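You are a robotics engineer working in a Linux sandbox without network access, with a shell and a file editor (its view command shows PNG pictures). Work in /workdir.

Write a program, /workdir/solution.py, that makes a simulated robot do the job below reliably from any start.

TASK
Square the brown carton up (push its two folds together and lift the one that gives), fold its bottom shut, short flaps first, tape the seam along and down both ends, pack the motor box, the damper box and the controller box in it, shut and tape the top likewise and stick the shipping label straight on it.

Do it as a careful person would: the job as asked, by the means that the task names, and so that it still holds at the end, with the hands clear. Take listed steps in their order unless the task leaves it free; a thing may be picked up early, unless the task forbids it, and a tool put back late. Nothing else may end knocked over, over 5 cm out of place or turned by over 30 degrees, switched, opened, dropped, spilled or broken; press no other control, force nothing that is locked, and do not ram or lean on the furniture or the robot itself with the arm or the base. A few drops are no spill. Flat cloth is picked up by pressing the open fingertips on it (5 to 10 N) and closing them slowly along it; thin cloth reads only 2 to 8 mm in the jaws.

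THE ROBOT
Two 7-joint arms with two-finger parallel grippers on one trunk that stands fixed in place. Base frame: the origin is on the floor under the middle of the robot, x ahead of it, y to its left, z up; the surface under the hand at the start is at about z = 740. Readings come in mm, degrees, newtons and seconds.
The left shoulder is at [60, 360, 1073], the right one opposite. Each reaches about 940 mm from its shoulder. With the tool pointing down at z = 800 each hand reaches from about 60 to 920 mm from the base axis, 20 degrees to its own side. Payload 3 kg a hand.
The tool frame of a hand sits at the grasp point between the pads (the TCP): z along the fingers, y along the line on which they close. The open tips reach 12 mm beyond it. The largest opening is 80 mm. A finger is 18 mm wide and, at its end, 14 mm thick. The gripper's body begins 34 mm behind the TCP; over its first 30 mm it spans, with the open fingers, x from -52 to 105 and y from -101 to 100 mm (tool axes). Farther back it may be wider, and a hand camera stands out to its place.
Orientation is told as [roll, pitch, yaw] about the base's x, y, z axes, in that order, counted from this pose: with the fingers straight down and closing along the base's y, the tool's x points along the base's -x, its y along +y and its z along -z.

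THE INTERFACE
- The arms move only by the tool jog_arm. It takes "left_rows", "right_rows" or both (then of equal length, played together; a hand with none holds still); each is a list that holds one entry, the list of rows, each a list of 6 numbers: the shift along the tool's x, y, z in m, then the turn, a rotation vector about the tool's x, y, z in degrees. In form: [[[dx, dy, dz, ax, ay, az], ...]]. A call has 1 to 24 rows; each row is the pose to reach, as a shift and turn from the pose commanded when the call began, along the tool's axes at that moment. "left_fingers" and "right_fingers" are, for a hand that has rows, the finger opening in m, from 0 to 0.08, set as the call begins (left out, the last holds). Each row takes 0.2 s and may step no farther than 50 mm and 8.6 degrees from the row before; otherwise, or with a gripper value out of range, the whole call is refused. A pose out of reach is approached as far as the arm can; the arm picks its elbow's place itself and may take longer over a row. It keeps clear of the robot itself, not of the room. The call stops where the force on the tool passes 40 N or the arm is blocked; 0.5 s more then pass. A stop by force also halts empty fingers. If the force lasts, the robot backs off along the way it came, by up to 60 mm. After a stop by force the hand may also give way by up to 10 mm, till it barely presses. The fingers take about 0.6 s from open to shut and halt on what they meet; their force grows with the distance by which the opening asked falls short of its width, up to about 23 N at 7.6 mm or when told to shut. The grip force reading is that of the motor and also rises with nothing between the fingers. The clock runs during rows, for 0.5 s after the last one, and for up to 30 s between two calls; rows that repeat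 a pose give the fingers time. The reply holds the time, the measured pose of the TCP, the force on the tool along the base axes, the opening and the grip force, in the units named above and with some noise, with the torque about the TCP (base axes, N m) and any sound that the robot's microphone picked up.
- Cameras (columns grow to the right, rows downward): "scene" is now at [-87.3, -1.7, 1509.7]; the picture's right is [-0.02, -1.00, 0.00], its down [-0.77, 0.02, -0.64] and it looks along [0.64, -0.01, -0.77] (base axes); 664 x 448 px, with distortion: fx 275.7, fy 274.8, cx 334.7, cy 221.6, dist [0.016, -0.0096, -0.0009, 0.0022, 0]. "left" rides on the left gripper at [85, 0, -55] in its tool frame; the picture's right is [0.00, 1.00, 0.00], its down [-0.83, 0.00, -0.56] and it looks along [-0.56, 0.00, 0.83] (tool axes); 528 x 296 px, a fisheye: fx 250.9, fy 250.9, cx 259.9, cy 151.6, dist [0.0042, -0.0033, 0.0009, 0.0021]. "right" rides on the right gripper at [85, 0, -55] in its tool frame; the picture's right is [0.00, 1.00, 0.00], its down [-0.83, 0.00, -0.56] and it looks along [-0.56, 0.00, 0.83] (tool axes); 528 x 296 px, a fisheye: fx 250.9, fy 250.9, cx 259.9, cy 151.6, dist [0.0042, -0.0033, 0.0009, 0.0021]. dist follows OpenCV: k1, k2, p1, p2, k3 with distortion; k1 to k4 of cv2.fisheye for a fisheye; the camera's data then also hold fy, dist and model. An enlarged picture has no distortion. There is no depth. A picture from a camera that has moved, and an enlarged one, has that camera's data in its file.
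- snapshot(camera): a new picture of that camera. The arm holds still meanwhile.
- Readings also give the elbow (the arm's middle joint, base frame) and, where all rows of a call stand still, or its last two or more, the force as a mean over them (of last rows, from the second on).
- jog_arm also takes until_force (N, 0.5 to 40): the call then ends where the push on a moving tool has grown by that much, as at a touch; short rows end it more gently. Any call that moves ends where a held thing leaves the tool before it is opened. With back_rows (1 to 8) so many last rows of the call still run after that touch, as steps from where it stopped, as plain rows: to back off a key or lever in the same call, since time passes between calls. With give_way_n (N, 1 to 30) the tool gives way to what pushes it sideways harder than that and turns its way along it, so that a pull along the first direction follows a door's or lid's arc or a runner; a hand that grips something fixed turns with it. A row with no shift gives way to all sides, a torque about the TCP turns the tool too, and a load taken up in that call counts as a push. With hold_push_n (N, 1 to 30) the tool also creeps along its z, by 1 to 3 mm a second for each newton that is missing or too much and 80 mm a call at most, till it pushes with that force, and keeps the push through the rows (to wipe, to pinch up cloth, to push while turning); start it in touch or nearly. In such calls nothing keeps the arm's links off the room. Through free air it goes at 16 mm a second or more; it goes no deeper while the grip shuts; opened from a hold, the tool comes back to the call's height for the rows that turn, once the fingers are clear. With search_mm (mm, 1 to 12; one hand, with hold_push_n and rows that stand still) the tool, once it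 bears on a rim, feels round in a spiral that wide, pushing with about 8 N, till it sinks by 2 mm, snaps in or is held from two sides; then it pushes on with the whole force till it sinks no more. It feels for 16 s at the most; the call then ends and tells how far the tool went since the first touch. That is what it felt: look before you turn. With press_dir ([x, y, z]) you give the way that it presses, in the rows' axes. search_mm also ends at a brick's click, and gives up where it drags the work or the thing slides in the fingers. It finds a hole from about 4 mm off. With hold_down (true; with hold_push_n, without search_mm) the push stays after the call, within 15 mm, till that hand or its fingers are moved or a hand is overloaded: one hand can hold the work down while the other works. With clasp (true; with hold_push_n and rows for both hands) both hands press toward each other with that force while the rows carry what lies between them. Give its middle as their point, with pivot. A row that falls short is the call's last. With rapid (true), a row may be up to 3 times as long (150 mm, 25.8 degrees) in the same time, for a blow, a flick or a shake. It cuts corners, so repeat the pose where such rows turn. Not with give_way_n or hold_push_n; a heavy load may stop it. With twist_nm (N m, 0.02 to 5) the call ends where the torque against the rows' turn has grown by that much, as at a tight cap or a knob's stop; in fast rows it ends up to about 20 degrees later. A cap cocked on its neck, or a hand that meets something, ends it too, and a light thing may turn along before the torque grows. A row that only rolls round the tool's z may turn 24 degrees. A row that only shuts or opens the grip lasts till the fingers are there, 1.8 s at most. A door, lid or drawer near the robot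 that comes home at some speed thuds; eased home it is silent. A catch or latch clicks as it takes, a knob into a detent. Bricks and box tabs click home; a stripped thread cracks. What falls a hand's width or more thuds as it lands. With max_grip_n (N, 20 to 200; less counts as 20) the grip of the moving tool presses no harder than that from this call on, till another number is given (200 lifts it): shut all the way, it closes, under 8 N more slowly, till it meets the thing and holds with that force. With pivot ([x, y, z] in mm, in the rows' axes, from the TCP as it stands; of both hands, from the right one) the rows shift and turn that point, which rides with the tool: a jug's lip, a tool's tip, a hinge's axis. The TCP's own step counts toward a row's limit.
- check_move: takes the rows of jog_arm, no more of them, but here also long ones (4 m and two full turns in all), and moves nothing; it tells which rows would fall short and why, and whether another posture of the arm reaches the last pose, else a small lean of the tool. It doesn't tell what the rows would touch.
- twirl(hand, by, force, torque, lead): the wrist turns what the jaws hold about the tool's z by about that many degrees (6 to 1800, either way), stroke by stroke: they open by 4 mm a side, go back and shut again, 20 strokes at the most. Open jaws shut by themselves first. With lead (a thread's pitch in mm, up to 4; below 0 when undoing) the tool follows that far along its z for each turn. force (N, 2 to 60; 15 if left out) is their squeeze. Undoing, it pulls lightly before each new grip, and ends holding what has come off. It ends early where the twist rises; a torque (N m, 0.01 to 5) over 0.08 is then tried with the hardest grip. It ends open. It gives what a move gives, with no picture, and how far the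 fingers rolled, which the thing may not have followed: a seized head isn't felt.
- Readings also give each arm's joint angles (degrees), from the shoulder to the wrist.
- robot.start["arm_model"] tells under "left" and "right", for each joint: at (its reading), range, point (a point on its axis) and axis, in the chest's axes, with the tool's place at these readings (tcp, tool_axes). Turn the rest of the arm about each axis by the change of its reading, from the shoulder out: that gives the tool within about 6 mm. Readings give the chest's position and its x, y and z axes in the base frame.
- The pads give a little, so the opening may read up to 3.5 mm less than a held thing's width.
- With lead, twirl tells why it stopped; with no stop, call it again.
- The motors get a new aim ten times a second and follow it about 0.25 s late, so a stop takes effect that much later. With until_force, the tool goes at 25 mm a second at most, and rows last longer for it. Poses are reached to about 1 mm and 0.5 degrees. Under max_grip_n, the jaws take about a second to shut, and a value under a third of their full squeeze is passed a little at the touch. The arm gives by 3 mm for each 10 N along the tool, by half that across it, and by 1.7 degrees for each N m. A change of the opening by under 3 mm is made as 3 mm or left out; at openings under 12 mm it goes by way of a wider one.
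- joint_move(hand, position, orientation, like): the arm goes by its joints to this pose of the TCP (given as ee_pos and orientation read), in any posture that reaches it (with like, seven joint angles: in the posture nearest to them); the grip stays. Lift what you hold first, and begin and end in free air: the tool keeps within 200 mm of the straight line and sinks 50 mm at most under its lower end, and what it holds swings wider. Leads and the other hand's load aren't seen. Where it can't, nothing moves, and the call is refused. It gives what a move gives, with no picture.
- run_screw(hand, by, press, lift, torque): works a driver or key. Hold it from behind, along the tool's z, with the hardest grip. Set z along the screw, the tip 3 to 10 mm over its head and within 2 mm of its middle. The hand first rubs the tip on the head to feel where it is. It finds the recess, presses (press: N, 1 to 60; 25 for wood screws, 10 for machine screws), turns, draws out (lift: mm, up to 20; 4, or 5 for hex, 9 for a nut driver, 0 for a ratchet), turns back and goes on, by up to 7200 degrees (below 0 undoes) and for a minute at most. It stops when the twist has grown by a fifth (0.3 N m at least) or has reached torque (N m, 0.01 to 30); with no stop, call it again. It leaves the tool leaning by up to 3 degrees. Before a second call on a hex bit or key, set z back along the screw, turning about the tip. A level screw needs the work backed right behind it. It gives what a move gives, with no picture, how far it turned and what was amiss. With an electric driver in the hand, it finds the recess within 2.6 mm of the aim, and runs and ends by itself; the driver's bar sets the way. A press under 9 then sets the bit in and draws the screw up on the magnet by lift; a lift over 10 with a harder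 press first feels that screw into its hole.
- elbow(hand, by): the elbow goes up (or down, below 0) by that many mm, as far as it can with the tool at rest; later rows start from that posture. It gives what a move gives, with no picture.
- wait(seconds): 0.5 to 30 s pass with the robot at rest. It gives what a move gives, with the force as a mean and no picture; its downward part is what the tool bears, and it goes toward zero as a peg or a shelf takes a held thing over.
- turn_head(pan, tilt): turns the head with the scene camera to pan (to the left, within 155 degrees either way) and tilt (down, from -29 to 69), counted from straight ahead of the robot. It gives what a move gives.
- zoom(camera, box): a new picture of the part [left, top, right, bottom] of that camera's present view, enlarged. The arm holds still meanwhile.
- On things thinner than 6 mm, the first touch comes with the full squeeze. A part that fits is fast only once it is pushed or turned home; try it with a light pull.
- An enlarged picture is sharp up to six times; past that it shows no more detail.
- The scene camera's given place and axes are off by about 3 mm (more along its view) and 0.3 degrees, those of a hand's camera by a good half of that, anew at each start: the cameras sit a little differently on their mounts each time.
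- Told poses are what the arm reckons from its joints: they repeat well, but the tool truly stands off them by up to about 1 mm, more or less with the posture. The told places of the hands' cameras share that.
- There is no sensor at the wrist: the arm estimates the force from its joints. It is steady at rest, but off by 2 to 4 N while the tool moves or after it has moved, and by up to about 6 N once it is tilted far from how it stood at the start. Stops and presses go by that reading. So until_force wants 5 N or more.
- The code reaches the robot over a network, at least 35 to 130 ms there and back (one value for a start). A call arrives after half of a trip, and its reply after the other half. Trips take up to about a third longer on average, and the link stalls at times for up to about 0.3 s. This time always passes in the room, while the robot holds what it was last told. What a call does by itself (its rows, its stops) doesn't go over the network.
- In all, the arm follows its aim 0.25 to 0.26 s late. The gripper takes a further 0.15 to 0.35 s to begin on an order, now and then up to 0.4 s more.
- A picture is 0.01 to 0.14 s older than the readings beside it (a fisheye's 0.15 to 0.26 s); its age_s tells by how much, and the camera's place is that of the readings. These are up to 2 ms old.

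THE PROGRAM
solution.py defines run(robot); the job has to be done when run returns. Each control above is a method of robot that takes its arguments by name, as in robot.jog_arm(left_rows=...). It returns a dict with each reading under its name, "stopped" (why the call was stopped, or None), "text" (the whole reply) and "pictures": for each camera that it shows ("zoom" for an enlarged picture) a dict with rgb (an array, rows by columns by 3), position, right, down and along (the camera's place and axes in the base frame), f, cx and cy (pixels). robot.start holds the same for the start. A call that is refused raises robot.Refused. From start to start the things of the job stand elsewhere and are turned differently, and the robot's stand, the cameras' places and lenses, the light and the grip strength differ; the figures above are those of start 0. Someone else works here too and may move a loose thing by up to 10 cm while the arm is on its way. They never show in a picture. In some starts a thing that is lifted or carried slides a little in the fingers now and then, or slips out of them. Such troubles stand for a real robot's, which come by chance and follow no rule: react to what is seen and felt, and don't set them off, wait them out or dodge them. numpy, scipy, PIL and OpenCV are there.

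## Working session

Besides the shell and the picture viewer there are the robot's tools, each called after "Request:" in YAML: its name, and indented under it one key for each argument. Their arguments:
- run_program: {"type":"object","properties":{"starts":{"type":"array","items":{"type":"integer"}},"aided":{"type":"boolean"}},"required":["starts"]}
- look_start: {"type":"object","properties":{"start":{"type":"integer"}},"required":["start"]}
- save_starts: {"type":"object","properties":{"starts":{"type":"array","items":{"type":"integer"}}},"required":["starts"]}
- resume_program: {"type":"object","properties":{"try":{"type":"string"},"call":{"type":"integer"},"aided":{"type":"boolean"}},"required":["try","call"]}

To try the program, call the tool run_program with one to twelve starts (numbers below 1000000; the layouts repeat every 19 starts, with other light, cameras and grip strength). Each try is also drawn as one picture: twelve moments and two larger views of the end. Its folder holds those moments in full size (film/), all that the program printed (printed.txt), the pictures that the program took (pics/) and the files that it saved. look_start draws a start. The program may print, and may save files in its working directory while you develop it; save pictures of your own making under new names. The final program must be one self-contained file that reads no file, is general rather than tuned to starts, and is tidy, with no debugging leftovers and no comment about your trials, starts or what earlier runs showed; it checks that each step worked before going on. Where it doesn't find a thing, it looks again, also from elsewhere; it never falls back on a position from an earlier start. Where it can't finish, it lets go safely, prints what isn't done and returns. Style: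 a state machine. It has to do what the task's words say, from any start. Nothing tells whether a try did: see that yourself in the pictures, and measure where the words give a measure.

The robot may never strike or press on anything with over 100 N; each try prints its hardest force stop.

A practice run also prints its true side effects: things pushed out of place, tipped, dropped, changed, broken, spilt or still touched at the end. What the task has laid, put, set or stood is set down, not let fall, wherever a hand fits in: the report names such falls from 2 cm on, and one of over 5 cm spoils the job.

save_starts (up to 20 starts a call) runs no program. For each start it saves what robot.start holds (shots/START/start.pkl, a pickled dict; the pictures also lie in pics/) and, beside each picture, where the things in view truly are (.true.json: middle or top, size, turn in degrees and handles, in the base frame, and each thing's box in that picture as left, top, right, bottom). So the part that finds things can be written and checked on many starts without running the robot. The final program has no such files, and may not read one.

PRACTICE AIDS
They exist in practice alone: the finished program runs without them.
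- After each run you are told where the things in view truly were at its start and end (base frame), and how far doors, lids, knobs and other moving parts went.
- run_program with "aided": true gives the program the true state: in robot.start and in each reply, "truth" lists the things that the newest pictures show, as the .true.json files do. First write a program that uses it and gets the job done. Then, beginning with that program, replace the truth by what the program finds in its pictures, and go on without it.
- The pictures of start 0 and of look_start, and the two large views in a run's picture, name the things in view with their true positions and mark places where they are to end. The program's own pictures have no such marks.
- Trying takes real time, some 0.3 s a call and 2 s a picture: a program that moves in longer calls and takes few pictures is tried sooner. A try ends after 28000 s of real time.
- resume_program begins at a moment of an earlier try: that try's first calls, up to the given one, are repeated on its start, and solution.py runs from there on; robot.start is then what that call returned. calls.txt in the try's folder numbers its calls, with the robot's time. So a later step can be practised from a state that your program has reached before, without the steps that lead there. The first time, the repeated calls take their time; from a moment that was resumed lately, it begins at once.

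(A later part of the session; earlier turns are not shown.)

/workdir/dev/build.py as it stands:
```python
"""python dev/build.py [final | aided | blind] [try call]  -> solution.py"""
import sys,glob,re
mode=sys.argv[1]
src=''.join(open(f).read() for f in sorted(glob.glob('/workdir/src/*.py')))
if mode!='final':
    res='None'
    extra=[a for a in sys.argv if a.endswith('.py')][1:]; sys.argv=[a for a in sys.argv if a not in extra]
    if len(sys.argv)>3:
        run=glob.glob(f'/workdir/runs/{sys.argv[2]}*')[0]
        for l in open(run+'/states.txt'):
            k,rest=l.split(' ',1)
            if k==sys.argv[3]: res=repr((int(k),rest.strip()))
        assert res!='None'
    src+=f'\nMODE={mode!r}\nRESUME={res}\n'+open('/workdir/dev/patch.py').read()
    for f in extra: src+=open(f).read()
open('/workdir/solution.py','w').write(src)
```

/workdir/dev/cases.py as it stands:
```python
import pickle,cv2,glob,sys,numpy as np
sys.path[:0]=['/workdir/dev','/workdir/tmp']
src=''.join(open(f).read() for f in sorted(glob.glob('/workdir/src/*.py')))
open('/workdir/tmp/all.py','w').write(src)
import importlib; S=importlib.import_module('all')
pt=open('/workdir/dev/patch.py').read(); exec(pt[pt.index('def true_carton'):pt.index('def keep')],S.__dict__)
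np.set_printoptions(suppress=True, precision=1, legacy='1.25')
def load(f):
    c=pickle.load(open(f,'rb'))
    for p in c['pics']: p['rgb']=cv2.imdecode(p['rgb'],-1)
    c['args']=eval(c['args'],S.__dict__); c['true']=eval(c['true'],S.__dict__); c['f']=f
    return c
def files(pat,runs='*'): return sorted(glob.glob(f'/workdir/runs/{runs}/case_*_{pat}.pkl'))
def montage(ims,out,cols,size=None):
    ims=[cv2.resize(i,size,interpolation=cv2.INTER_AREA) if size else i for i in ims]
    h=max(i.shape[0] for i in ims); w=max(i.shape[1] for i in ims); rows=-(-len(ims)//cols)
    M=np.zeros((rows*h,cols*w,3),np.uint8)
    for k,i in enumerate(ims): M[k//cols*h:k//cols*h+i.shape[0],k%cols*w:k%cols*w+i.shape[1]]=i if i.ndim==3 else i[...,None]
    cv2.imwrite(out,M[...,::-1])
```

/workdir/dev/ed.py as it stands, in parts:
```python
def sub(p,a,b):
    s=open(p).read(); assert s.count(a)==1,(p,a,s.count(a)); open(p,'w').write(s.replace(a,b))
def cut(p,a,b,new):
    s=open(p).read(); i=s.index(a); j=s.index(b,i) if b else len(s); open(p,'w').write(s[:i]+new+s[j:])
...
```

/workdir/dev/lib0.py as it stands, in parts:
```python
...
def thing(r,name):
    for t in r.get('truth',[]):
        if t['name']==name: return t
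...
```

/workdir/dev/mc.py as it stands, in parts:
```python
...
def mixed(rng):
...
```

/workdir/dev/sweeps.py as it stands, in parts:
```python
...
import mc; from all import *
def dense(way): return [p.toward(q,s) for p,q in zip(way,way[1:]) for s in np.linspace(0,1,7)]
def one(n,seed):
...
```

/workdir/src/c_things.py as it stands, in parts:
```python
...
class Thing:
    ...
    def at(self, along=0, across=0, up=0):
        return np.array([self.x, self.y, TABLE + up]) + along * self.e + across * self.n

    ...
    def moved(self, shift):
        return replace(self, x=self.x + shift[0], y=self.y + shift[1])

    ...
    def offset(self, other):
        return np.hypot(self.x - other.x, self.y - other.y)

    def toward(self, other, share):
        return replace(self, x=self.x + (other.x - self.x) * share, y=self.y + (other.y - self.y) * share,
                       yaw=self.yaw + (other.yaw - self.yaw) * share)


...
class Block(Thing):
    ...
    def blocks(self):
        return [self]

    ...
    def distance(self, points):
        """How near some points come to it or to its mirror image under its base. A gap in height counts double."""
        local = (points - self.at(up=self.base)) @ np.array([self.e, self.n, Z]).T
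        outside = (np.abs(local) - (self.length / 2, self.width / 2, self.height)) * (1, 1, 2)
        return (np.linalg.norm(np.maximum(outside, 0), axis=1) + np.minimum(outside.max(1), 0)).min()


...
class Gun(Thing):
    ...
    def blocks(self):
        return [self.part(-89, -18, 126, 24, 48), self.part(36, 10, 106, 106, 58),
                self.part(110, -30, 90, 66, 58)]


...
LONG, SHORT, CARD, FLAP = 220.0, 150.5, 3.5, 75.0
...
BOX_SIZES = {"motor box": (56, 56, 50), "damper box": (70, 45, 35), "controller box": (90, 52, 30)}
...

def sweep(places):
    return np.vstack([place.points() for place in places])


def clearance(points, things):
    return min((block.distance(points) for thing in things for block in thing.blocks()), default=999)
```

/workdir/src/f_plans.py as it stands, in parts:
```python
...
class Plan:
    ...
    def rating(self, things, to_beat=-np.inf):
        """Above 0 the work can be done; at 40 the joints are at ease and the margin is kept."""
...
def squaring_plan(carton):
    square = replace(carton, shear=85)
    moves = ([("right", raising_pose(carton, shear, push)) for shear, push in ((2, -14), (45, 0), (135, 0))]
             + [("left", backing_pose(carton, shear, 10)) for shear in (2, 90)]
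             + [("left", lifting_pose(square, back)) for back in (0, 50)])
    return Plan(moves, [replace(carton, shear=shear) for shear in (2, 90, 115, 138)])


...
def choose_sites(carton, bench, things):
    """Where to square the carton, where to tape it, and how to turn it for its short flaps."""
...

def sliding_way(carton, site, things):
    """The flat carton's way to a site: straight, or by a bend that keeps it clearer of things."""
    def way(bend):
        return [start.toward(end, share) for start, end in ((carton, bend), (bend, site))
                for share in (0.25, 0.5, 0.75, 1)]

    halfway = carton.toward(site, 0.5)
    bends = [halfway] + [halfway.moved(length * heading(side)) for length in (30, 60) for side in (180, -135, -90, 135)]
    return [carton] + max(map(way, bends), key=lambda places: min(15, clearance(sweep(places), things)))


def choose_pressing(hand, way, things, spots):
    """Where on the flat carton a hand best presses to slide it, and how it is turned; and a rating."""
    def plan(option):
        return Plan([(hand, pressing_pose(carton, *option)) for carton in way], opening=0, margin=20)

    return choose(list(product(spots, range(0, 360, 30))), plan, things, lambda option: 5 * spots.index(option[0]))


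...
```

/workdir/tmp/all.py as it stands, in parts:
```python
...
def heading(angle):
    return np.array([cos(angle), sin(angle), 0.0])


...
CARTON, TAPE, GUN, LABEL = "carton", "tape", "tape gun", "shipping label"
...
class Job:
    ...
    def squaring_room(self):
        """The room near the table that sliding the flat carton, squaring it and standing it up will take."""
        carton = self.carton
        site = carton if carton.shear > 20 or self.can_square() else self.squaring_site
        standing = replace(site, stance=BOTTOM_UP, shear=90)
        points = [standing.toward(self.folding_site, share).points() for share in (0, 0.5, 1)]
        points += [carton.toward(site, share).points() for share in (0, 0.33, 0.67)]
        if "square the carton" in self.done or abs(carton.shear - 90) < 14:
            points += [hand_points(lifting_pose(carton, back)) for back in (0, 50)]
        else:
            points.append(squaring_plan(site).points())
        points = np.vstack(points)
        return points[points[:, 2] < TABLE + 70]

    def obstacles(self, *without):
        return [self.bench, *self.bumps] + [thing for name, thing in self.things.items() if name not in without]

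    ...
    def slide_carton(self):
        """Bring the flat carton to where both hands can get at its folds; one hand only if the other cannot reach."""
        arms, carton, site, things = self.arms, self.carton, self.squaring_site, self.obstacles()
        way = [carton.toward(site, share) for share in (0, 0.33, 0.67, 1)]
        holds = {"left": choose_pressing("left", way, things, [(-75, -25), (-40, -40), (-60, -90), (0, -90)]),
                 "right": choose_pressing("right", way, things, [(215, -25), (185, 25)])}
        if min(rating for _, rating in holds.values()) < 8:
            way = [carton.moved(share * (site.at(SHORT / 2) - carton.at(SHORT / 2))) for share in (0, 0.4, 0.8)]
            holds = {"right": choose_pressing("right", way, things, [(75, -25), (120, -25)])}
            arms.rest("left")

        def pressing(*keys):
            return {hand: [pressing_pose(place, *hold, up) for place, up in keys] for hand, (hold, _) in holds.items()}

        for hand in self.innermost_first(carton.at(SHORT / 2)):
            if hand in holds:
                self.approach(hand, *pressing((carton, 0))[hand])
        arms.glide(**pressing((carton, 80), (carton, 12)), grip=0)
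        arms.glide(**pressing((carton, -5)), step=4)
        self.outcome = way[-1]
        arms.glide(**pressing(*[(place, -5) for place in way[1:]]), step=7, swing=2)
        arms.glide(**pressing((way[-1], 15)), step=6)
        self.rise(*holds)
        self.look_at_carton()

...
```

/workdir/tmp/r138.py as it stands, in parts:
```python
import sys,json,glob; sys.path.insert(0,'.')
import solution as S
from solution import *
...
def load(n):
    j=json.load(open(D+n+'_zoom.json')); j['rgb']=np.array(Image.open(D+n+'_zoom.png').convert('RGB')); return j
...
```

```bash
cd /workdir && cat dev/ed.py && cat tmp/sw0.txt | cut -c1-170 | head -40; sed -n 470,800p src/h_job.py
```

```text
def sub(p,a,b):
    s=open(p).read(); assert s.count(a)==1,(p,a,s.count(a)); open(p,'w').write(s.replace(a,b))
def cut(p,a,b,new):
    s=open(p).read(); i=s.index(a); j=s.index(b,i) if b else len(s); open(p,'w').write(s[:i]+new+s[j:])
A,B,C,D,E,F,G,J=['/workdir/src/'+n+'.py' for n in 'a_geometry b_kinematics c_things d_poses e_arms f_plans g_eyes h_job'.split()]
0 0 bend 0 len 91 minx 10 {'start': 14, 'straight': 14, 'way': 14, 'tip': 39, 'turn': 77, 'turn2': 76} [39, 73, 63, 63, 76, 76] 
1 0 bend 0 len 70 minx -39 {'start': 50, 'straight': 22, 'way': 22, 'tip': 63, 'turn': 66, 'turn2': 65} [66, 95, 90, 77, 63, 63] 
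2 0 bend 0 len 0 minx 7 {'start': 52, 'straight': 52, 'way': 52, 'tip': 73, 'turn': 85, 'turn2': 85} [110, 104, 75, 73, 83, 83] 
3 0 bend 0 len 32 minx 23 {'start': 44, 'straight': 44, 'way': 44, 'tip': 69, 'turn': 103, 'turn2': 102} [69, 89, 91, 85, 101, 101] 
4 0 bend 0 len 47 minx 25 {'start': 17, 'straight': 17, 'way': 17, 'tip': 48, 'turn': 90, 'turn2': 90} [48, 73, 79, 81, 124, 146] 
5 0 bend 30 len 127 minx -15 {'start': 44, 'straight': 12, 'way': 22, 'tip': 22, 'turn': 89, 'turn2': 89} [22, 41, 33, 31, 66, 141] 
6 0 bend 0 len 128 minx 5 {'start': 44, 'straight': 44, 'way': 44, 'tip': 72, 'turn': 134, 'turn2': 134} [72, 94, 109, 115, 153, 153] 
7 0 bend 0 len 81 minx -50 {'start': 16, 'straight': 16, 'way': 16, 'tip': 60, 'turn': 89, 'turn2': 89} [60, 95, 89, 89, 93, 92] 
8 0 bend 0 len 50 minx 19 {'start': 9, 'straight': 9, 'way': 9, 'tip': 75, 'turn': 111, 'turn2': 111} [75, 95, 101, 96, 109, 109] 
9 0 bend 60 len 140 minx -16 {'start': 4, 'straight': 4, 'way': 2, 'tip': 33, 'turn': 96, 'turn2': 96} [33, 60, 49, 49, 88, 135] !!
10 0 bend 0 len 100 minx 32 {'start': 17, 'straight': 17, 'way': 17, 'tip': 75, 'turn': 118, 'turn2': 118} [119, 96, 75, 75, 77, 116] 
11 0 bend 0 len 16 minx 12 {'start': 15, 'straight': 15, 'way': 15, 'tip': 104, 'turn': 121, 'turn2': 121} [136, 126, 104, 106, 147, 178] 
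12 0 bend 0 len 45 minx -14 {'start': 37, 'straight': 31, 'way': 28, 'tip': 81, 'turn': 87, 'turn2': 86} [98, 94, 83, 81, 84, 84] 
13 0 bend 0 len 123 minx -6 {'start': 17, 'straight': 17, 'way': 17, 'tip': 96, 'turn': 86, 'turn2': 85} [99, 97, 96, 105, 143, 143] 
14 0 bend 60 len 113 minx -76 {'start': -14, 'straight': -14, 'way': -14, 'tip': 91, 'turn': 129, 'turn2': 128} [91, 110, 129, 134, 131, 131] !!
15 0 bend 30 len 162 minx 5 {'start': 21, 'straight': 5, 'way': 21, 'tip': 29, 'turn': 124, 'turn2': 124} [29, 49, 35, 35, 74, 178] 
16 0 bend 0 len 53 minx -30 {'start': 17, 'straight': 17, 'way': 17, 'tip': 30, 'turn': 59, 'turn2': 59} [32, 44, 30, 30, 69, 116] 
17 0 bend 0 len 6 minx 32 {'start': 59, 'straight': 51, 'way': 51, 'tip': 32, 'turn': 76, 'turn2': 75} [74, 53, 32, 32, 33, 74] 
18 0 bend 30 len 96 minx 10 {'start': 10, 'straight': 9, 'way': 10, 'tip': 24, 'turn': 56, 'turn2': 55} [24, 62, 46, 46, 54, 54] 
0 1 bend 0 len 89 minx 10 {'start': 18, 'straight': 18, 'way': 18, 'tip': 39, 'turn': 77, 'turn2': 76} [39, 72, 68, 68, 76, 76] 
1 1 bend 0 len 67 minx -39 {'start': 53, 'straight': 21, 'way': 21, 'tip': 63, 'turn': 65, 'turn2': 64} [66, 94, 89, 77, 63, 63] 
2 1 bend 0 len 0 minx 13 {'start': 59, 'straight': 59, 'way': 59, 'tip': 62, 'turn': 64, 'turn2': 63} [111, 106, 106, 125, 62, 62] 
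3 1 bend 0 len 33 minx 19 {'start': 44, 'straight': 44, 'way': 44, 'tip': 73, 'turn': 107, 'turn2': 106} [73, 93, 95, 89, 105, 105] 
4 1 bend 0 len 42 minx 25 {'start': 12, 'straight': 12, 'way': 12, 'tip': 48, 'turn': 102, 'turn2': 102} [48, 74, 79, 81, 124, 154] 
5 1 bend 60 len 151 minx -15 {'start': 36, 'straight': -9, 'way': 17, 'tip': 13, 'turn': 77, 'turn2': 77} [17, 26, 22, 13, 51, 134] 
6 1 bend 0 len 142 minx 5 {'start': 50, 'straight': 50, 'way': 50, 'tip': 76, 'turn': 136, 'turn2': 136} [76, 99, 115, 121, 156, 156] 
7 1 bend 0 len 56 minx -30 {'start': 24, 'straight': 24, 'way': 24, 'tip': 49, 'turn': 87, 'turn2': 87} [49, 74, 80, 81, 91, 90] 
8 1 bend 0 len 73 minx 25 {'start': 5, 'straight': 5, 'way': 5, 'tip': 92, 'turn': 109, 'turn2': 108} [92, 119, 125, 121, 107, 107] !!
9 1 bend 30 len 140 minx -10 {'start': 1, 'straight': 1, 'way': 1, 'tip': 35, 'turn': 98, 'turn2': 97} [35, 62, 50, 50, 90, 135] !!
10 1 bend 60 len 31 minx 69 {'start': 3, 'straight': 3, 'way': 3, 'tip': 46, 'turn': 96, 'turn2': 95} [46, 74, 60, 59, 80, 94] !!
11 1 bend 0 len 0 minx 12 {'start': 30, 'straight': 30, 'way': 30, 'tip': 156, 'turn': 125, 'turn2': 125} [159, 157, 156, 166, 180, 180] 
12 1 bend 0 len 43 minx -18 {'start': 39, 'straight': 32, 'way': 28, 'tip': 84, 'turn': 86, 'turn2': 86} [103, 98, 87, 85, 84, 84] 
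13 1 bend 0 len 135 minx -21 {'start': 17, 'straight': 17, 'way': 17, 'tip': 75, 'turn': 86, 'turn2': 85} [84, 82, 75, 79, 123, 142] 
14 1 bend 60 len 108 minx -76 {'start': -14, 'straight': -14, 'way': -14, 'tip': 93, 'turn': 127, 'turn2': 126} [93, 111, 129, 135, 129, 129] !!
15 1 bend 30 len 161 minx 5 {'start': 18, 'straight': 3, 'way': 17, 'tip': 27, 'turn': 120, 'turn2': 120} [27, 47, 33, 33, 72, 176] 
16 1 bend 0 len 49 minx -10 {'start': 22, 'straight': 21, 'way': 21, 'tip': 20, 'turn': 82, 'turn2': 82} [23, 31, 25, 20, 57, 138] 
17 1 bend 0 len 8 minx 32 {'start': 59, 'straight': 42, 'way': 42, 'tip': 34, 'turn': 79, 'turn2': 78} [77, 54, 34, 34, 36, 77] 
        self.approach("left", lifting_pose(carton, 60), lifting_pose(carton))
        arms.move("left", lifting_pose(carton, 60), grip=36)
        arms.move("left", lifting_pose(carton), step=12, mode=WARY)
        self.pinch()
        self.outcome = replace(site, shear=carton.shear)
        arms.move("left", *way[:-1], step=18, swing=5)
        arms.move("left", way[-1], step=4)
        self.unpinch()
        self.look_at_carton()

    def pinch(self):
        if not 0.8 < self.arms.grip("left", 0) < 8:
            raise Trouble("the flap is not in the hand")

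    def unpinch(self):
        self.arms.grip("left", 30)
        self.arms.shift("left", -45 * self.arms.aim["left"][1][:, 2], step=15)
        self.rise("left")

    def turn_carton(self, site):
        """Slide the open carton to a site by its left flap."""
        carton = self.carton
        self.outcome = goal = carton.toward(site, 1)
        self.arms.rest("right")
        self.approach("left", pinching_pose(carton, 50))
        self.arms.move("left", pinching_pose(carton, 50), grip=44)
        self.arms.move("left", pinching_pose(carton), step=12, mode=WARY)
        self.pinch()
        self.arms.move("left", *[pinching_pose(carton.toward(goal, share)) for share in np.linspace(0, 1, 6)[1:]],
                       step=8, swing=3)
        self.unpinch()
        self.look_at_carton()

    def turn_for_short_flaps(self):
        self.turn_carton(self.folding_site)

    def turn_for_long_flaps(self):
        self.turn_carton(self.taping_site)

    def fold_short_flaps(self):
        """Fold both short flaps well past flat, so that they stay down. They jam on a long flap that leans in."""
        arms, carton = self.arms, self.carton
        self.approach_both(short_flap_pose, (0, 110, 15, 25), (60, 60))
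        arms.move_both(short_flap_pose, carton, (0, 110, 15, 25), grip=80, step=25)
        arms.move_both(short_flap_pose, carton, (0, 60, 15, 15), step=10, mode=WARY)
        self.jammed = True
        arms.move_both(short_flap_pose, carton, (0, 60), (20, 60), (40, 60), step=5, mode=WARY)
        self.jammed = False
        arms.move_both(short_flap_pose, carton, (60, 60), (80, 60), (90, 57, 20), (100, 52, 25), (105, 40, 20),
                       (115, 32), (135, 30, 10), (150, 30, 8), (161, 30, 5), step=5.5)
        self.robot.wait(seconds=4)
        self.carton = replace(carton, near=86, far=86)
        arms.move_both(short_flap_pose, carton, (135, 30, 10), (120, 30), (90, 30), (45, 45), (0, 80, 15, 20), step=10)
        self.rise(*HANDS)
        self.look_at_carton()

    def swing_long_flaps(self, goal, rest):
        """Push both long flaps in to an angle, from which they spring back to another."""
        arms, carton = self.arms, self.carton
        start = min(carton.left, carton.right, 0) - 22
        self.outcome = replace(carton, left=rest, right=rest)
        self.approach_both(long_flap_pose, (start, 105), (goal,))
        arms.move_both(long_flap_pose, carton, (start, 105), grip=60, step=20)
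        arms.move_both(long_flap_pose, carton, (start,), step=10, mode=WARY)
        arms.move_both(long_flap_pose, carton, *[(angle,) for angle in np.linspace(start, goal, 9)[1:]], step=5.5)
        self.robot.wait(seconds=3)
        back = rest - 15
        arms.move_both(long_flap_pose, carton, *[(angle,) for angle in np.linspace(goal, back, 4)[1:]],
                       (back - 10, 100), step=10)
        self.rise(*HANDS)
        self.look_at_carton()

    def fold_long_flaps(self):
        self.swing_long_flaps(86, 50)

    def raise_flaps(self):
        self.swing_long_flaps(6, -7)

    def tape(self):
        """Tape the upper seam, unless it is seen to be taped."""
        if not self.is_taped():
            self.use_gun()
            self.look_at_carton()
            if not self.is_taped():
                raise Trouble("the tape has gaps")
        if self.carton.stance == UPRIGHT:
            self.carton = replace(self.carton, left=90, right=90, sealed=True)
        self.done.add("tape the top" if self.carton.stance == UPRIGHT else "tape the bottom")

    def is_taped(self):
        carton = self.carton
        if min(carton.left, carton.right) < 72:
            return False
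        far_end = carton.at(LONG / 2, 0, carton.rim - 20)
        self.arms.rest("left")
        self.view("right", far_end, 260, [carton.yaw - aside for aside in (30, 45, 60)], pulls=[0])
        back = self.eyes.close_up("right", far_end, 110)
        self.arms.rest("right")
        return see_tape([self.eyes.close_up("scene", carton.at(up=carton.rim), 170), *self.views, back], carton)

    def use_gun(self):
        """Hold the long flaps down, fetch the gun, lay the tape and put the gun back."""
        arms, carton = self.arms, self.carton
        self.gun_home = self.look_down_at("right", GUN, gun_grip(self.found(GUN), lean=0))
        self.approach("left", seam_holding_pose(carton, 70), seam_holding_pose(carton, 0))
        arms.move("left", seam_holding_pose(carton, 75), grip=78)
        arms.move("left", seam_holding_pose(carton, -4), step=6)
        grip = self.take_gun(self.gun_home)
        beside = shifted(taping_pose(carton, 560 - carton.x, 45), -130 * carton.n)
        arms.move("right", shifted(grip, 70 * Z), shifted(grip, 190 * Z + min(0, 560 - grip[0][0]) * X), beside,
                  taping_pose(carton, 150, 35), step=25, swing=5)
        self.lay_tape()
        arms.move("left", side_holding_pose(carton, 30), side_holding_pose(carton, 120, 60), step=20)
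        self.put_back("right")
        self.rise(*HANDS)

    def return_gun(self):
        """Bring the gun back to its place after it has slipped from the hand."""
        self.arms.rest("left")
        gun = self.look_down_at("right", GUN, gun_grip(self.found(GUN), lean=0))
        if gun.hub_side:
            return self.topple_gun(gun)
        if gun.offset(self.gun_home) > 20 or abs(gun.yaw - self.gun_home.yaw) > 12:
            self.take_gun(gun)
            self.put_back("right")
        self.gun_away = False
        self.rise("right")

    def topple_gun(self, gun):
        """Tilt the standing gun past its balance, so that it comes to lie on its plate."""
        arms = self.arms
        arms.move("right", toppling_pose(gun, 0, 50))
        arms.move("right", toppling_pose(gun, 0), step=10, mode=WARY)
        arms.grip("right", 0)
        arms.move("right", *[toppling_pose(gun, tilt) for tilt in (15, 30, 45)], step=8)
        arms.grip("right", 80)
        arms.move("right", toppling_pose(gun, 45, 60), step=10)
        del self.things[GUN]
        self.rise("right")
        self.look_round()

    def take_gun(self, gun):
        """A finger first pushes the gun a little by its roll, so that it is held at just the right place."""
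        arms, pushed = self.arms, gun.moved(6 * gun.e)
        arms.move("right", shifted(gun_grip(gun, 14, 15), 45 * Z), grip=46)
        arms.move("right", gun_grip(gun, 14, 15), step=10, mode=WARY)
        arms.grip("right", 28)
        arms.move("right", gun_grip(pushed, 0, 15), gun_grip(pushed), step=3, swing=2)
        if not 17 < arms.grip("right", 0) < 27:
            raise Trouble("the tape gun is not in the hand")
        self.gun_away, self.ways_back["right"] = True, self.lay_gun
        del self.things[GUN]
        return gun_grip(pushed)

    def lay_tape(self):
        """Run the roller up the far end, along the seam and down the near end."""
        arms, carton, handle, longer = self.arms, self.carton, self.arms.width("right"), 0

        def roll(*keys, **how):
            """Take the roller through some places; tell whether tape was heard to come off the roll."""
            arms.heard.clear()
            arms.move("right", *[taping_pose(carton, *key, longer=longer) for key in keys], **how)
            if arms.width("right") > handle + 3:
                raise Trouble("the tape gun has twisted in the hand")
            return arms.heard["rip"]

        def press_on(end, heights, tilt):
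            """The jaws can keep up little force across the handle, so press afresh at each height of an end wall."""
            along = 114
            for up in heights:
                while not roll((end * 127, up + 3, tilt), *[(end * along, up, tilt)] * 2, step=4):
                    along -= 3
                    if along < 105:
                        return False
            return True

        roll((137, 0), (137, -45), step=20)
        if not press_on(1, (-48, -27, -6), 0):
            raise Trouble("the tape does not take")
        self.outcome = replace(carton, left=90, right=90, near=90, far=90)
        roll((117, 8), (115, 15), (102, 15), step=3)
        longer = arms.bear_down("right", 9) + 7
        if longer < -6:
            raise Trouble("the roller has missed the carton's top")
        roll((55, 8), step=5)
        arms.move("left", seam_holding_pose(carton, 30), side_holding_pose(carton, 60, 56),
                  side_holding_pose(carton, 20), grip=60)
        arms.move("left", side_holding_pose(carton, -5), step=4)
        roll((0, 6.5, 24), (-70, 3.5, 50), (-112, 3.5, 50), step=6, swing=3)
        roll((-124, 6.5, 55), (-131, 0, 62), (-131, -8, 70), step=3, swing=3)
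        press_on(-1, (-10, -29, -48), 70)
        roll((-135, -46, 70), (-160, -20, 45), (-170, 60, 25), step=8)

    def lay_gun(self):
        grip = gun_grip(self.gun_home)
        self.arms.shift("right", 60 * Z, step=20)
        self.arms.move("right", shifted(grip, 220 * Z), shifted(grip, 30 * Z), step=30, swing=5)
        self.arms.lower("right", shifted(grip, Z / 2))
        self.arms.grip("right", 50)
        self.arms.shift("right", -50 * grip[1][:, 2], step=20)
        self.things[GUN], self.gun_away = self.gun_home, False

    def roll_over(self):
        """Clasp the carton and roll it a quarter turn away, twice, so that it stands on its bottom."""
        arms, carton = self.arms, self.carton
        site = rolled_site(self.taping_site, ON_END if carton.stance == BOTTOM_UP else UPRIGHT)
        goal, flaps = carton.toward(site, 1), 90 if site.stance == ON_END else 0

        def rolling(start, hand, roll, *key):
            return clasping_pose(start.toward(goal, min(1, roll / 45)), hand, roll, *key)

        self.approach_both(rolling, (0, 0, 50), (0, 0, 0))
        arms.move_both(rolling, carton, (0, 100, 50), (0, 0, 15), grip=50 if carton.stance == BOTTOM_UP else 70)
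        arms.move_both(rolling, carton, (0, 0, -4), step=4)
        self.outcome = replace(site, left=flaps, right=flaps, near=flaps, far=flaps)
        arms.move_both(rolling, carton, *[(roll, 10, -4) for roll in range(0, 91, 10)], step=10, swing=4)
        arms.move_both(rolling, carton, (90, -0.5, -4), (90, -0.5, 12), step=3.5)
        arms.move_both(rolling, carton, (90, 20, 50))
        self.rise(*HANDS)
        self.look_at_carton()

    def spread_flaps(self):
        """Bend the long flaps outward, to make room for the hand."""
        arms, carton = self.arms, self.carton
        start = -np.clip(max(carton.left, carton.right), 0, 20)
        self.outcome, self.jammed = replace(carton, left=-39, right=-39), False
        self.approach_both(spreading_pose, (start, 110, 14), (40, 58))
        arms.move_both(spreading_pose, carton, (start, 110, 14), grip=60, step=20)
        arms.move_both(spreading_pose, carton, (start, 60, 14), step=10, mode=WARY)
        arms.move_both(spreading_pose, carton, (20, 60), (40, 58), (60, 55), (80, 55), step=6)
        arms.move_both(spreading_pose, carton, (50, 58), (20, 62), (10, 100, 5), step=15)
        self.rise(*HANDS)
        self.look_at_carton()

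    def pack(self):
        """Put the next box into the carton, unless it is seen there; first move it if the hand has no room."""
        name, site = self.loose_boxes()[0], packing_carton(self.taping_site)
        if not see_packed(name, self.views, self.carton):
            carton = self.carton if self.stands_at(site) else site
            box, rating = packing_grip(name, self.found(name), carton, self.obstacles(name))
            if rating < (20 if self.tries < 4 else 3):
                return self.park([name], self.working_room())
            if carton is site:
                return self.turn_carton(site)
            self.put_in(name, box)
            self.look_at_carton()
            if not see_packed(name, self.views, self.carton):
                raise Trouble(f"the {name} is not in the carton")
        self.things.pop(name, None)
        self.done.add(f"pack the {name}")

    def put_in(self, name, box):
        arms, carton, berth = self.arms, self.carton, BERTHS[name]
        arms.rest("left")
        grip = self.take_box("right", name, box, berth.hold)
        box = self.things[name]
        way, goal = packing_way(name, box, carton), box_grip(packed_box(name, box, carton), *berth.hold)
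        over = way[-1]
        aside = shifted(goal, berth.sidestep * carton.n)
        way_in = [shifted(over, -60 * Z), shifted(aside, 70 * Z)]
        self.ways_back["right"] = lambda: arms.move("right", way[0], grip, step=15)
        arms.move("right", *way, step=30)
        self.ways_back = {}
        arms.raise_elbow("right")
        arms.move("right", *way_in, step=15)
        arms.move("right", shifted(aside, 35 * Z), shifted(goal, 20 * Z), shifted(goal, 12 * Z), step=6)
        arms.lower("right", goal)
        self.release_box("right", box)
        arms.move("right", *way_in[::-1], over, step=14)
        self.rise("right")

    def lay_label(self):
        """Peel the label off its feeder, lay one end down and let go once the left hand presses on that."""
        arms, carton = self.arms, self.carton
        pinch = choose_pinch(self.found(LABEL), self.obstacles(LABEL) + [carton])
        target = stuck_label(carton)
        arms.rest("left")
        label = self.look_down_at("right", LABEL, peeling_pose(self.things[LABEL], pinch, 48, 4))

        def peeling(*keys):
            return [peeling_pose(label, pinch, *key) for key in keys]

        def laying(*keys):
            return [laying_pose(target, pinch, *key) for key in keys]

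        def dabbing(*keys):
            return [dabbing_pose(target, *key) for key in keys]

        arms.move("right", *peeling((90, 20)), grip=36)
        arms.move("right", *peeling((75, 3), (40, 3), (19 + 31 * cos(pinch.pitch), 31 * sin(pinch.pitch))), step=6)
        arms.grip("right", 0)
        arms.move("right", *peeling((38, 45), (45, 80), (70, 130)), step=8)
        self.rise("right")
        arms.travel("right", laying((61, 190), (100, 220)), *laying((88, 42)))
        self.approach("left", *dabbing((-170, 150, 60), (-42, 0, 0)))
        arms.move("left", *dabbing((-130, 80, 50)), grip=16)
        arms.move("right", *laying((58, 108)), step=15)
        arms.move("right", *laying((58, 88), (70, 66), (88, 42)), step=4)
        arms.move("left", *dabbing((-60, 10, 20), (-42, 0, 10)), step=15)
        arms.move("left", *dabbing((-42, 0, -3)), step=3)
        arms.grip("right", 30)
        arms.move("right", *laying((112, 38), (135, 45)), step=4)
        arms.shift("right", 60 * Z, 120 * Z - 220 * target.n - 80 * target.e)
        arms.rest("right")
        arms.move("left", *dabbing((-42, 0, 12)), step=4)
        self.rise("left")
        self.look_at_carton()

    def rub_label(self):
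        """Press the label on all over."""
        arms, label = self.arms, see_label(self.views, self.carton)
        arms.rest("right")
        self.approach("left", dabbing_pose(label, -40, 0, 0))
        arms.move("left", dabbing_pose(label, -40, 0, 25), grip=0)
        for place in product((-40, 0, 40), (0, 26, -26)):
            arms.move("left", shifted(arms.aim["left"], 12 * Z), *[dabbing_pose(label, *place, up) for up in (14, 8)],
                      step=15)
            arms.bear_down("left", 10)
        self.rise("left")
        self.look_at_carton()
        label = see_label(self.views, self.carton)
        if label is None:
            raise Trouble("the label has come off")
        if abs(label.yaw - self.carton.yaw) > 5:
            print("The label is askew.")
        self.done.add("stick the label on")


def run(robot):
    job = Job(robot)
    job.run(job.survey)
```

```bash
cd /workdir && python tmp/r138.py 2>&1 | cut -c1-260; cat dev/mc.py | head -120
```

```text
B(387.1 159.1 B(845.0 -321.9 0.0 0 437.5 265 0)) C(605.8 -262.3 -85.4 lying 2 0 0 0 0 False) [0.11577292 3.79131918 0.        ] {'tape gun': 'G(603.1 -652.2 10.0 0)', 'shipping label': 'L(699.0 -34.1 165.0 75)', 'motor box': 'B(488.9 -50.3 27.5 56 56 50 0)', '
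C(507.1 -160 -85 lying 2 0 0 0 0 False) C(532.1 -220 -35 bottom up 90 0 0 0 0 False) C(532.1 -220 30 bottom up 90 0 0 0 0 False)
site 29.902273732717727 start -36.85195746119283
C(536.8 -190.4 -90.4 lying 2 0 0 0 0 False) -20.327690689606797 [61, 61, -13] [36, 32, 36, 44, 37, 42, 44]
C(534.9 -188.9 -91.0 lying 2 0 0 0 0 False) -20.105078860538402 [64, 64, -13] [35, 31, 36, 44, 39, 40, 43]
C(534.1 -187.4 -91.4 lying 2 0 0 0 0 False) -20.516034608035145 [67, 66, -13] [35, 31, 36, 44, 38, 40, 42]
C(532.6 -185.9 -91.9 lying 2 0 0 0 0 False) -20.853778238636437 [70, 70, -13] [34, 30, 36, 44, 38, 40, 43]
[49, 92, 19] [34, 30, 33, 42, 32, 45, 45]
"""Monte Carlo of the box logistics:  python dev/mc.py seed reps [layouts]"""
import warnings; warnings.simplefilter('ignore')
import sys,time,pickle,os; sys.path.insert(0,'/workdir/dev')
import cases; S=cases.S; from all import *
seed,reps=int(sys.argv[1]),int(sys.argv[2]); LAY=eval(open('/workdir/tmp/layouts.txt').read(),S.__dict__)
class Nop:
    def __getattr__(s,n): return lambda *a,**k:None
def mixed(rng):
    while True:
        pick=lambda:LAY[rng.integers(19)]
        f,l=pick()['bench'].front,pick()['bench'].left
        def take(get,s=12,a=4):
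            D=pick(); b=D['bench']; t=get(D).moved(np.array([f-b.front,l-b.left])+rng.normal(0,s,2)); return replace(t,yaw=t.yaw+rng.normal(0,a))
        bench=Bench(f,l,take(lambda D:D['bench'].leaflet,6,1))
        for _ in range(60):
            carton=take(lambda D:D['carton']); things={k:take(lambda D:D['things'][k],8,3) for k in (GUN,LABEL)}
            pts=lambda t:np.vstack([k.points() for k in t.blocks()])
            if clearance(carton.points(),[bench,*things.values()])<25 or carton.points()[:,0].min()<f-45: continue
            if any(clearance(pts(t),[bench.leaflet.part(100,0,200,420,54)])<20 for t in things.values()): continue
            for k in BOX_SIZES:
                for _ in range(80):
                    t=replace(take(lambda D:D['things'][k],20),yaw=rng.uniform(-180,180))
                    if bench.holds(t) and clearance(t.points()[::2],[bench,carton,*things.values()])>18: things[k]=t; break
            if len(things)==5: return dict(bench=bench,carton=carton,things=things)
def sim(n,seed,saved=None):
    rng=np.random.default_rng([n,seed]); D=LAY[n] if n<19 else mixed(np.random.default_rng(n)); log=[]
    jit=lambda t:replace(t.moved(rng.normal(0,2.5,2)),yaw=t.yaw+rng.normal(0,1.5))
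    job=Job.__new__(Job); b=D['bench']
    job.__dict__.update(arms=Nop(),bench=replace(b,front=b.front+rng.normal(0,2),left=b.left+rng.normal(0,3)),carton=jit(D['carton']),outcome=None,things={k:jit(t) for k,t in D['things'].items()},bumps=[],views=[],tries=0,jammed=False,gun_away=False,done=set())
    job.gun_home=job.things[GUN]
    def fail(what): log.append('FAIL '+what); pickle.dump({k:v for k,v in job.__dict__.items() if not callable(v) and k!='arms'},open(f'/workdir/tmp/mc_{n}_{seed}.pkl','wb')); return log
    try:
      if saved: job.__dict__.update(saved); seed=0
      if not saved or 'taping_site' not in saved: job.squaring_site,job.folding_site,job.taping_site=choose_sites(job.carton,job.bench,job.obstacles(*BOX_SIZES))
    except Trouble: return fail('sites')
    def slide(site):
        way=[job.carton.toward(site,s) for s in(.25,.5,.75,1)]; c=clearance(np.vstack([w.points() for w in way]+[hand_points(pinching_pose(w),20) for w in way]),job.obstacles())
        job.carton=way[-1]; log.append('slide'+('' if c>3 else f'(HIT {c:.0f})'))
    job.turn_carton=slide
    hit=[rng.integers(0,6) if seed%4 else -1]
    def disturb(name):
        hit[0]-=1
        if hit[0]!=-1: return
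        for _ in range(50):
            t=job.things[name].moved(heading(rng.uniform(0,360))*rng.uniform(50,100)); t=replace(t,yaw=t.yaw+rng.uniform(-25,25))
            if job.bench.holds(t) and clearance(t.points(),job.obstacles(name)+[job.carton])>8: job.things[name]=t; log.append('!'+name[0]); raise Moved('moved')
    def carry(name,hand,box,hold,spot): disturb(name); job.things[name]=jit(spot).toward(spot,.5); log.append('c'+name[0]+hand[0])
    def nudge(name,room,least):
        r=choose_raking(job.things[name],room,job.bench,job.obstacles(name)+[job.carton],least)
        if r: disturb(name); job.things[name]=jit(replace(job.things[name],x=r[3].x,y=r[3].y)); log.append('n'+name[0])
        return bool(r)
    packed=set()
    def put_in(name,box): disturb(name); packed.add(name); log.append('P'+name[0])
    job.carry,job.nudge,job.put_in,job.look_at_carton=carry,nudge,put_in,lambda:None
    S.see_packed=lambda nm,*a:nm in packed
    visits=Counter()
    while job.loose_boxes():
        st=job.next_state().__name__; c=job.carton; visits[st,len(job.done)]+=1; job.tries=visits[st,len(job.done)]
        if job.tries>TRIES: return fail(st)
        if st in('clear_table','pack'):
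            try: getattr(job,st)()
            except Moved: pass
            except Trouble:
                log.append('HEM')
                if st=='clear_table' or job.tries>4: visits[st,len(job.done)]=99
            continue
        if st=='tape': job.done.add('tape the bottom')
        if st=='turn_for_short_flaps': slide(job.folding_site); continue
        job.carton={'slide_carton':lambda:job.squaring_site,'square':lambda:replace(c,shear=87),'stand_carton':lambda:job.folding_site,'fold_short_flaps':lambda:replace(c,near=86,far=86),
          'turn_for_long_flaps':lambda:c.toward(job.taping_site,1),'fold_long_flaps':lambda:replace(c,left=50,right=50),'tape':lambda:replace(c,left=90,right=90),'roll_over':lambda:rolled_site(job.taping_site,UPRIGHT),'spread_flaps':lambda:replace(c,left=-40,right=-40)}[st]()
        if st in('square','stand_carton','roll_over','slide_carton'): log.append(st[:2].upper())
    return log
if __name__=='__main__' and sys.argv[-1].endswith('pkl'):
  for f in sys.argv[3:]: t=time.time(); print(f,' '.join(sim(0,0,pickle.load(open(f,'rb')))),f'{time.time()-t:.0f}s',flush=True)
elif __name__=='__main__':
  for r in range(reps):
    for n in [int(a) for a in sys.argv[3:]] or range(19):
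        t=time.time(); L=sim(n,seed+r); print(n,seed+r,' '.join(L),f'{time.time()-t:.0f}s',flush=True)
```

```bash
cd /workdir && python - <<'E'
import sys; sys.path.insert(0,'dev')
from ed import *
cut(F,'def sliding_way','def choose_pressing','''def sliding_way(carton, site, things):
    """The flat carton's way to a site: straight or, where that would graze something, by a bend."""
    def way(bend):
        return [carton] + [start.toward(end, share) for start, end in ((carton, bend), (bend, site))
                           for share in (0.25, 0.5, 0.75, 1)]

    def gaps(places):
        points = np.vstack([place.points() for place in places])
        return np.array([block.distance(points) for thing in things for block in thing.blocks()])

    halfway, wanted = carton.toward(site, 0.5), np.minimum(15, gaps([carton, site]) - 2)
    bends = [halfway] + [halfway.moved(length * heading(side)) for length in (30, 60) for side in (180, -135, -90, 135)]
    return min(map(way, bends), key=lambda places: max(0, *(wanted - gaps(places))))


''')
cut(C,'def sweep','def clearance','')
sub(J,'''        points += [carton.toward(site, share).points() for share in (0, 0.33, 0.67)]
''','''        points += [place.points() for place in sliding_way(carton, site, self.obstacles(*BOX_SIZES))[:-1:2]]
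''')
sub(J,'''        way = [carton.toward(site, share) for share in (0, 0.33, 0.67, 1)]
        holds = {"left": choose_pressing("left", way, things, [(-75, -25), (-40, -40), (-60, -90), (0, -90)]),
                 "right": choose_pressing("right", way, things, [(215, -25), (185, 25)])}
''','''        way = sliding_way(carton, site, self.obstacles(*BOX_SIZES))[::2]
        holds = {"left": choose_pressing("left", way, things, [(-75, -25), (-40, -40), (-60, -90), (0, -90)]),
                 "right": choose_pressing("right", way, things, [(215, -25), (185, 25)])}
''')
E
sed -i 's/^def dense/def sweep(pl): return np.vstack([p.points() for p in pl])\ndef dense/' dev/sweeps.py
python dev/build.py final && python dev/sweeps.py 0 3 5 8 9 10 14 15 18 | cut -c1-150
```

```text
5 0 bend 30 len 127 minx -15 {'start': 44, 'straight': 12, 'way': 22, 'tip': 22, 'turn': 89, 'turn2': 89} [22, 41, 33, 31, 66, 141] 
8 0 bend 0 len 50 minx 19 {'start': 9, 'straight': 9, 'way': 9, 'tip': 75, 'turn': 111, 'turn2': 111} [75, 95, 101, 96, 109, 109] 
9 0 bend 30 len 140 minx -10 {'start': 4, 'straight': 4, 'way': 3, 'tip': 33, 'turn': 96, 'turn2': 96} [33, 60, 49, 49, 88, 135] !!
10 0 bend 0 len 100 minx 32 {'start': 17, 'straight': 17, 'way': 17, 'tip': 75, 'turn': 118, 'turn2': 118} [119, 96, 75, 75, 77, 116] 
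14 0 bend 0 len 113 minx -51 {'start': -14, 'straight': -14, 'way': -14, 'tip': 91, 'turn': 129, 'turn2': 128} [91, 110, 129, 134, 131, 131] !!
15 0 bend 30 len 162 minx 5 {'start': 21, 'straight': 5, 'way': 21, 'tip': 29, 'turn': 124, 'turn2': 124} [29, 49, 35, 35, 74, 178] 
18 0 bend 30 len 96 minx 10 {'start': 10, 'straight': 9, 'way': 10, 'tip': 24, 'turn': 56, 'turn2': 55} [24, 62, 46, 46, 54, 54] 
5 1 bend 60 len 151 minx -15 {'start': 36, 'straight': -9, 'way': 17, 'tip': 13, 'turn': 77, 'turn2': 77} [17, 26, 22, 13, 51, 134] 
8 1 bend 0 len 73 minx 25 {'start': 5, 'straight': 5, 'way': 5, 'tip': 92, 'turn': 109, 'turn2': 108} [92, 119, 125, 121, 107, 107] !!
9 1 bend 30 len 140 minx -10 {'start': 1, 'straight': 1, 'way': 1, 'tip': 35, 'turn': 98, 'turn2': 97} [35, 62, 50, 50, 90, 135] !!
10 1 bend 0 len 31 minx 128 {'start': 3, 'straight': 3, 'way': 3, 'tip': 46, 'turn': 96, 'turn2': 95} [46, 74, 60, 59, 80, 94] !!
14 1 bend 0 len 108 minx -50 {'start': -14, 'straight': -14, 'way': -14, 'tip': 93, 'turn': 127, 'turn2': 126} [93, 111, 129, 135, 129, 129] !!
15 1 bend 30 len 161 minx 5 {'start': 18, 'straight': 3, 'way': 17, 'tip': 27, 'turn': 120, 'turn2': 120} [27, 47, 33, 33, 72, 176] 
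18 1 bend 60 len 80 minx 10 {'start': 17, 'straight': 5, 'way': 15, 'tip': 27, 'turn': 54, 'turn2': 53} [27, 61, 57, 57, 52, 52] 
5 2 bend 60 len 155 minx -26 {'start': 36, 'straight': -7, 'way': 16, 'tip': 16, 'turn': 80, 'turn2': 80} [18, 27, 23, 16, 53, 137] 
8 2 bend 0 len 70 minx 25 {'start': 9, 'straight': 9, 'way': 9, 'tip': 93, 'turn': 110, 'turn2': 109} [93, 120, 126, 123, 108, 108] 
9 2 bend 0 len 153 minx -30 {'start': 1, 'straight': 1, 'way': -1, 'tip': 53, 'turn': 98, 'turn2': 97} [53, 87, 74, 74, 117, 139] !!
10 2 bend 0 len 103 minx 32 {'start': 10, 'straight': 10, 'way': 10, 'tip': 74, 'turn': 117, 'turn2': 116} [119, 94, 74, 74, 76, 115] 
14 2 bend 0 len 106 minx -48 {'start': -10, 'straight': -10, 'way': -10, 'tip': 92, 'turn': 129, 'turn2': 128} [92, 110, 129, 134, 131, 131] !!
15 2 bend 0 len 169 minx -15 {'start': 24, 'straight': 24, 'way': 24, 'tip': 55, 'turn': 116, 'turn2': 116} [55, 73, 63, 63, 98, 168] 
18 2 bend 60 len 105 minx 10 {'start': 13, 'straight': -1, 'way': 9, 'tip': 20, 'turn': 53, 'turn2': 52} [20, 40, 26, 23, 51, 51] 
```

```bash
cd /workdir && cat > dev/slides.py <<'E'
import warnings; warnings.simplefilter('ignore')
import sys; sys.path.insert(0,'/workdir/dev'); a=sys.argv[:]; sys.argv=['x','0','0']
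import mc; from all import *
def sweep(pl): return np.vstack([p.points() for p in pl])
def dense(way): return [p.toward(q,s) for p,q in zip(way,way[1:]) for s in np.linspace(0,1,7)]
def slide(c,sq,obs):
    out=[]
    for k in range(4):
        if squaring_plan(c).rating(obs) > min(20, squaring_plan(sq).rating(obs) - 8): return out
        way=sliding_way(c,sq,obs)[::2]
        r=[choose_pressing("left", way, obs, [(-75, -25), (-40, -40), (-60, -90), (0, -90)])[1],choose_pressing("right", way, obs, [(215, -25), (185, 25)])[1]]
        tag=f'bend{way[2].offset(c.toward(sq,.5)):.0f} r={r[0]:.0f},{r[1]:.0f}'
        if min(r)<8:
            way=[c.moved(s*(sq.at(SHORT/2)-c.at(SHORT/2))) for s in (0,.4,.8)]
            tag+=f' ONE r={choose_pressing("right", way, obs, [(75, -25), (120, -25)])[1]:.0f}'
        out.append(tag+f' cl {clearance(c.points(),obs):.0f}->{clearance(sweep(dense(way)),obs):.0f}'); c=way[-1]
    return out+['STUCK']
def one(n,seed):
    rng=np.random.default_rng([n,seed]); D=mc.LAY[n] if n<19 else mc.mixed(np.random.default_rng(n))
    jit=lambda t:replace(t.moved(rng.normal(0,2.5,2)),yaw=t.yaw+rng.normal(0,1.5)); b=D['bench']
    bench=replace(b,front=b.front+rng.normal(0,2),left=b.left+rng.normal(0,3)); c=jit(D['carton']); obs=[bench,jit(D['things'][GUN]),jit(D['things'][LABEL])]
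    sq,fo,ta=choose_sites(c,bench,obs)
    print(n,seed,slide(c,sq,obs),flush=True)
if a[1]=='138':
    import pickle,solution
    sys.modules['solution']=sys.modules['all']
    bench,c,things,sq,cc=pickle.load(open('/workdir/tmp/s138.pkl','rb')); obs=[bench,things[GUN],things[LABEL]]
    print(slide(c,sq,obs),slide(cc,sq,obs))
else:
  for seed in range(int(a[1]),int(a[1])+int(a[2])):
    for n in ([int(x) for x in a[3:]] or range(19)): one(n,seed)
E
PYTHONPATH=/workdir python dev/slides.py 138; timeout 560 python dev/slides.py 0 2 | sort -n | cut -c1-170
```

```text
0 0 ['bend0 r=40,40 cl 14->14']
0 1 ['bend0 r=40,40 cl 18->18']
1 0 ['bend0 r=40,28 cl 50->22']
1 1 ['bend0 r=40,27 cl 53->21']
2 0 []
2 1 []
3 0 ['bend0 r=34,40 cl 44->44']
3 1 ['bend0 r=35,40 cl 44->44']
4 0 ['bend0 r=40,38 cl 17->17']
4 1 ['bend0 r=40,38 cl 12->12']
5 0 ['bend30 r=38,38 cl 44->22']
5 1 ['bend60 r=38,38 cl 36->17']
6 0 ['bend0 r=-100,40 ONE r=40 cl 44->44', 'bend0 r=32,40 cl 56->56']
6 1 ['bend0 r=-100,40 ONE r=40 cl 50->50', 'bend0 r=31,40 cl 56->56']
7 0 ['bend0 r=34,36 cl 16->16']
7 1 ['bend0 r=38,39 cl 24->24']
8 0 ['bend0 r=35,40 cl 9->9']
8 1 ['bend0 r=34,40 cl 5->5']
9 0 ['bend30 r=40,40 cl 4->4']
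9 1 ['bend30 r=40,40 cl 1->1']
10 0 ['bend0 r=40,36 cl 17->17']
10 1 ['bend0 r=36,40 cl 3->3']
11 0 ['bend0 r=36,39 cl 15->15']
11 1 []
12 0 ['bend0 r=34,26 cl 37->28']
12 1 ['bend0 r=34,26 cl 39->28']
13 0 ['bend0 r=-100,39 ONE r=40 cl 17->17', 'bend30 r=8,40 ONE r=40 cl 61->61', 'bend30 r=12,38 cl 64->19']
13 1 ['bend0 r=-100,36 ONE r=40 cl 17->17', 'bend0 r=30,36 cl 85->29']
14 0 ['bend0 r=32,40 cl -14->-14']
14 1 ['bend0 r=32,40 cl -14->-14']
15 0 ['bend30 r=40,40 cl 21->21']
15 1 ['bend30 r=40,40 cl 18->17']
16 0 ['bend0 r=40,38 cl 17->17']
16 1 ['bend0 r=40,38 cl 22->21']
17 0 ['bend0 r=40,29 cl 59->51']
17 1 ['bend0 r=40,28 cl 59->42']
18 0 ['bend30 r=34,36 cl 10->10']Traceback (most recent call last):
  File "/workdir/dev/slides.py", line 3, in <module>
    import mc; from all import *
    ^^^^^^^^^
  File "/workdir/dev/mc.py", line 4, in <module>
    import cases; S=cases.S; from all import *
    ^^^^^^^^^^^^
  File "/workdir/dev/cases.py", line 1, in <module>
    import pickle,cv2,glob,sys,numpy as np
ModuleNotFoundError: No module named 'cv2'
```

```bash
cd /workdir && PYTHONPATH=/workdir:$PYTHONPATH python dev/slides.py 138; awk 'length>120' src/*.py; python -m pyflakes solution.py 2>/dev/null | head; cat dev/build.py | head -40; ls dev
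```

```text
['bend60 r=37,37 cl 40->24'] ['bend0 r=40,38 cl -5->-6']
"""python dev/build.py [final | aided | blind] [try call]  -> solution.py"""
import sys,glob,re
mode=sys.argv[1]
src=''.join(open(f).read() for f in sorted(glob.glob('/workdir/src/*.py')))
if mode!='final':
    res='None'
    extra=[a for a in sys.argv if a.endswith('.py')][1:]; sys.argv=[a for a in sys.argv if a not in extra]
    if len(sys.argv)>3:
        run=glob.glob(f'/workdir/runs/{sys.argv[2]}*')[0]
        for l in open(run+'/states.txt'):
            k,rest=l.split(' ',1)
            if k==sys.argv[3]: res=repr((int(k),rest.strip()))
        assert res!='None'
    src+=f'\nMODE={mode!r}\nRESUME={res}\n'+open('/workdir/dev/patch.py').read()
    for f in extra: src+=open(f).read()
open('/workdir/solution.py','w').write(src)
build.py
cases.py
dry.py
dry2.py
dryall.sh
ed.py
final_098.py
final_103.py
final_112.py
ik.py
kin.py
lib0.py
log.py
mc.py
mcshow.py
parkmap.py
patch.py
peek.py
proof.py
sites.py
slides.py
src_098
src_103
sweeps.py
t.py
tp.py
v_scene.py
x_aside.py
x_collect.py
x_drag.py
x_free.py
x_gun.py
x_hold.py
x_lab.py
x_labwatch.py
x_sf.py
x_sq.py
x_tape.py
x_tape2.py
x_tape3.py
x_tape4.py
x_tape5.py
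```

```bash
cd /workdir && python - <<'E'
import sys; sys.path.insert(0,'dev')
from ed import *
cut(F,'    def gaps(places):','def choose_pressing','''    def gaps(place):
        points = place.points()
        return [min(15, block.distance(points)) for thing in things for block in thing.blocks()]

    halfway, wanted = carton.toward(site, 0.5), np.linspace(gaps(carton), gaps(site), 9) - 2
    bends = [halfway] + [halfway.moved(length * heading(side)) for length in (30, 60) for side in (180, -135, -90, 135)]
    return min(map(way, bends), key=lambda places: max(0, np.max(wanted - [gaps(place) for place in places])))


''')
E
python dev/build.py final; PYTHONPATH=/workdir:$PYTHONPATH python dev/slides.py 138; timeout 500 python dev/slides.py 0 2 0 4 5 7 8 9 10 13 14 15 18 | sort -n | cut -c1-170
```

```text
['bend30 r=37,38 cl 40->11'] ['bend30 r=40,34 cl -5->-5']
0 0 ['bend0 r=40,40 cl 14->14']
0 1 ['bend0 r=40,40 cl 18->18']
4 0 ['bend0 r=40,38 cl 17->17']
4 1 ['bend0 r=40,38 cl 12->12']
5 0 ['bend30 r=38,38 cl 44->22']
5 1 ['bend60 r=38,36 cl 36->14']
7 0 ['bend0 r=34,36 cl 16->16']
7 1 ['bend0 r=38,39 cl 24->24']
8 0 ['bend0 r=35,40 cl 9->9']
8 1 ['bend0 r=34,40 cl 5->5']
9 0 ['bend30 r=40,40 cl 4->4']
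9 1 ['bend30 r=40,40 cl 1->1']
10 0 ['bend0 r=40,36 cl 17->17']
10 1 ['bend30 r=36,40 cl 3->3']
13 0 ['bend0 r=-100,39 ONE r=40 cl 17->17', 'bend30 r=8,40 ONE r=40 cl 61->61', 'bend30 r=12,38 cl 64->19']
13 1 ['bend0 r=-100,36 ONE r=40 cl 17->17', 'bend0 r=30,36 cl 85->29']
14 0 ['bend0 r=32,40 cl -14->-14']
14 1 ['bend0 r=32,40 cl -14->-14']
15 0 ['bend30 r=40,40 cl 21->13']
15 1 ['bend30 r=40,40 cl 18->17']
18 0 ['bend30 r=34,35 cl 10->10']
18 1 ['bend30 r=37,37 cl 17->15']
```

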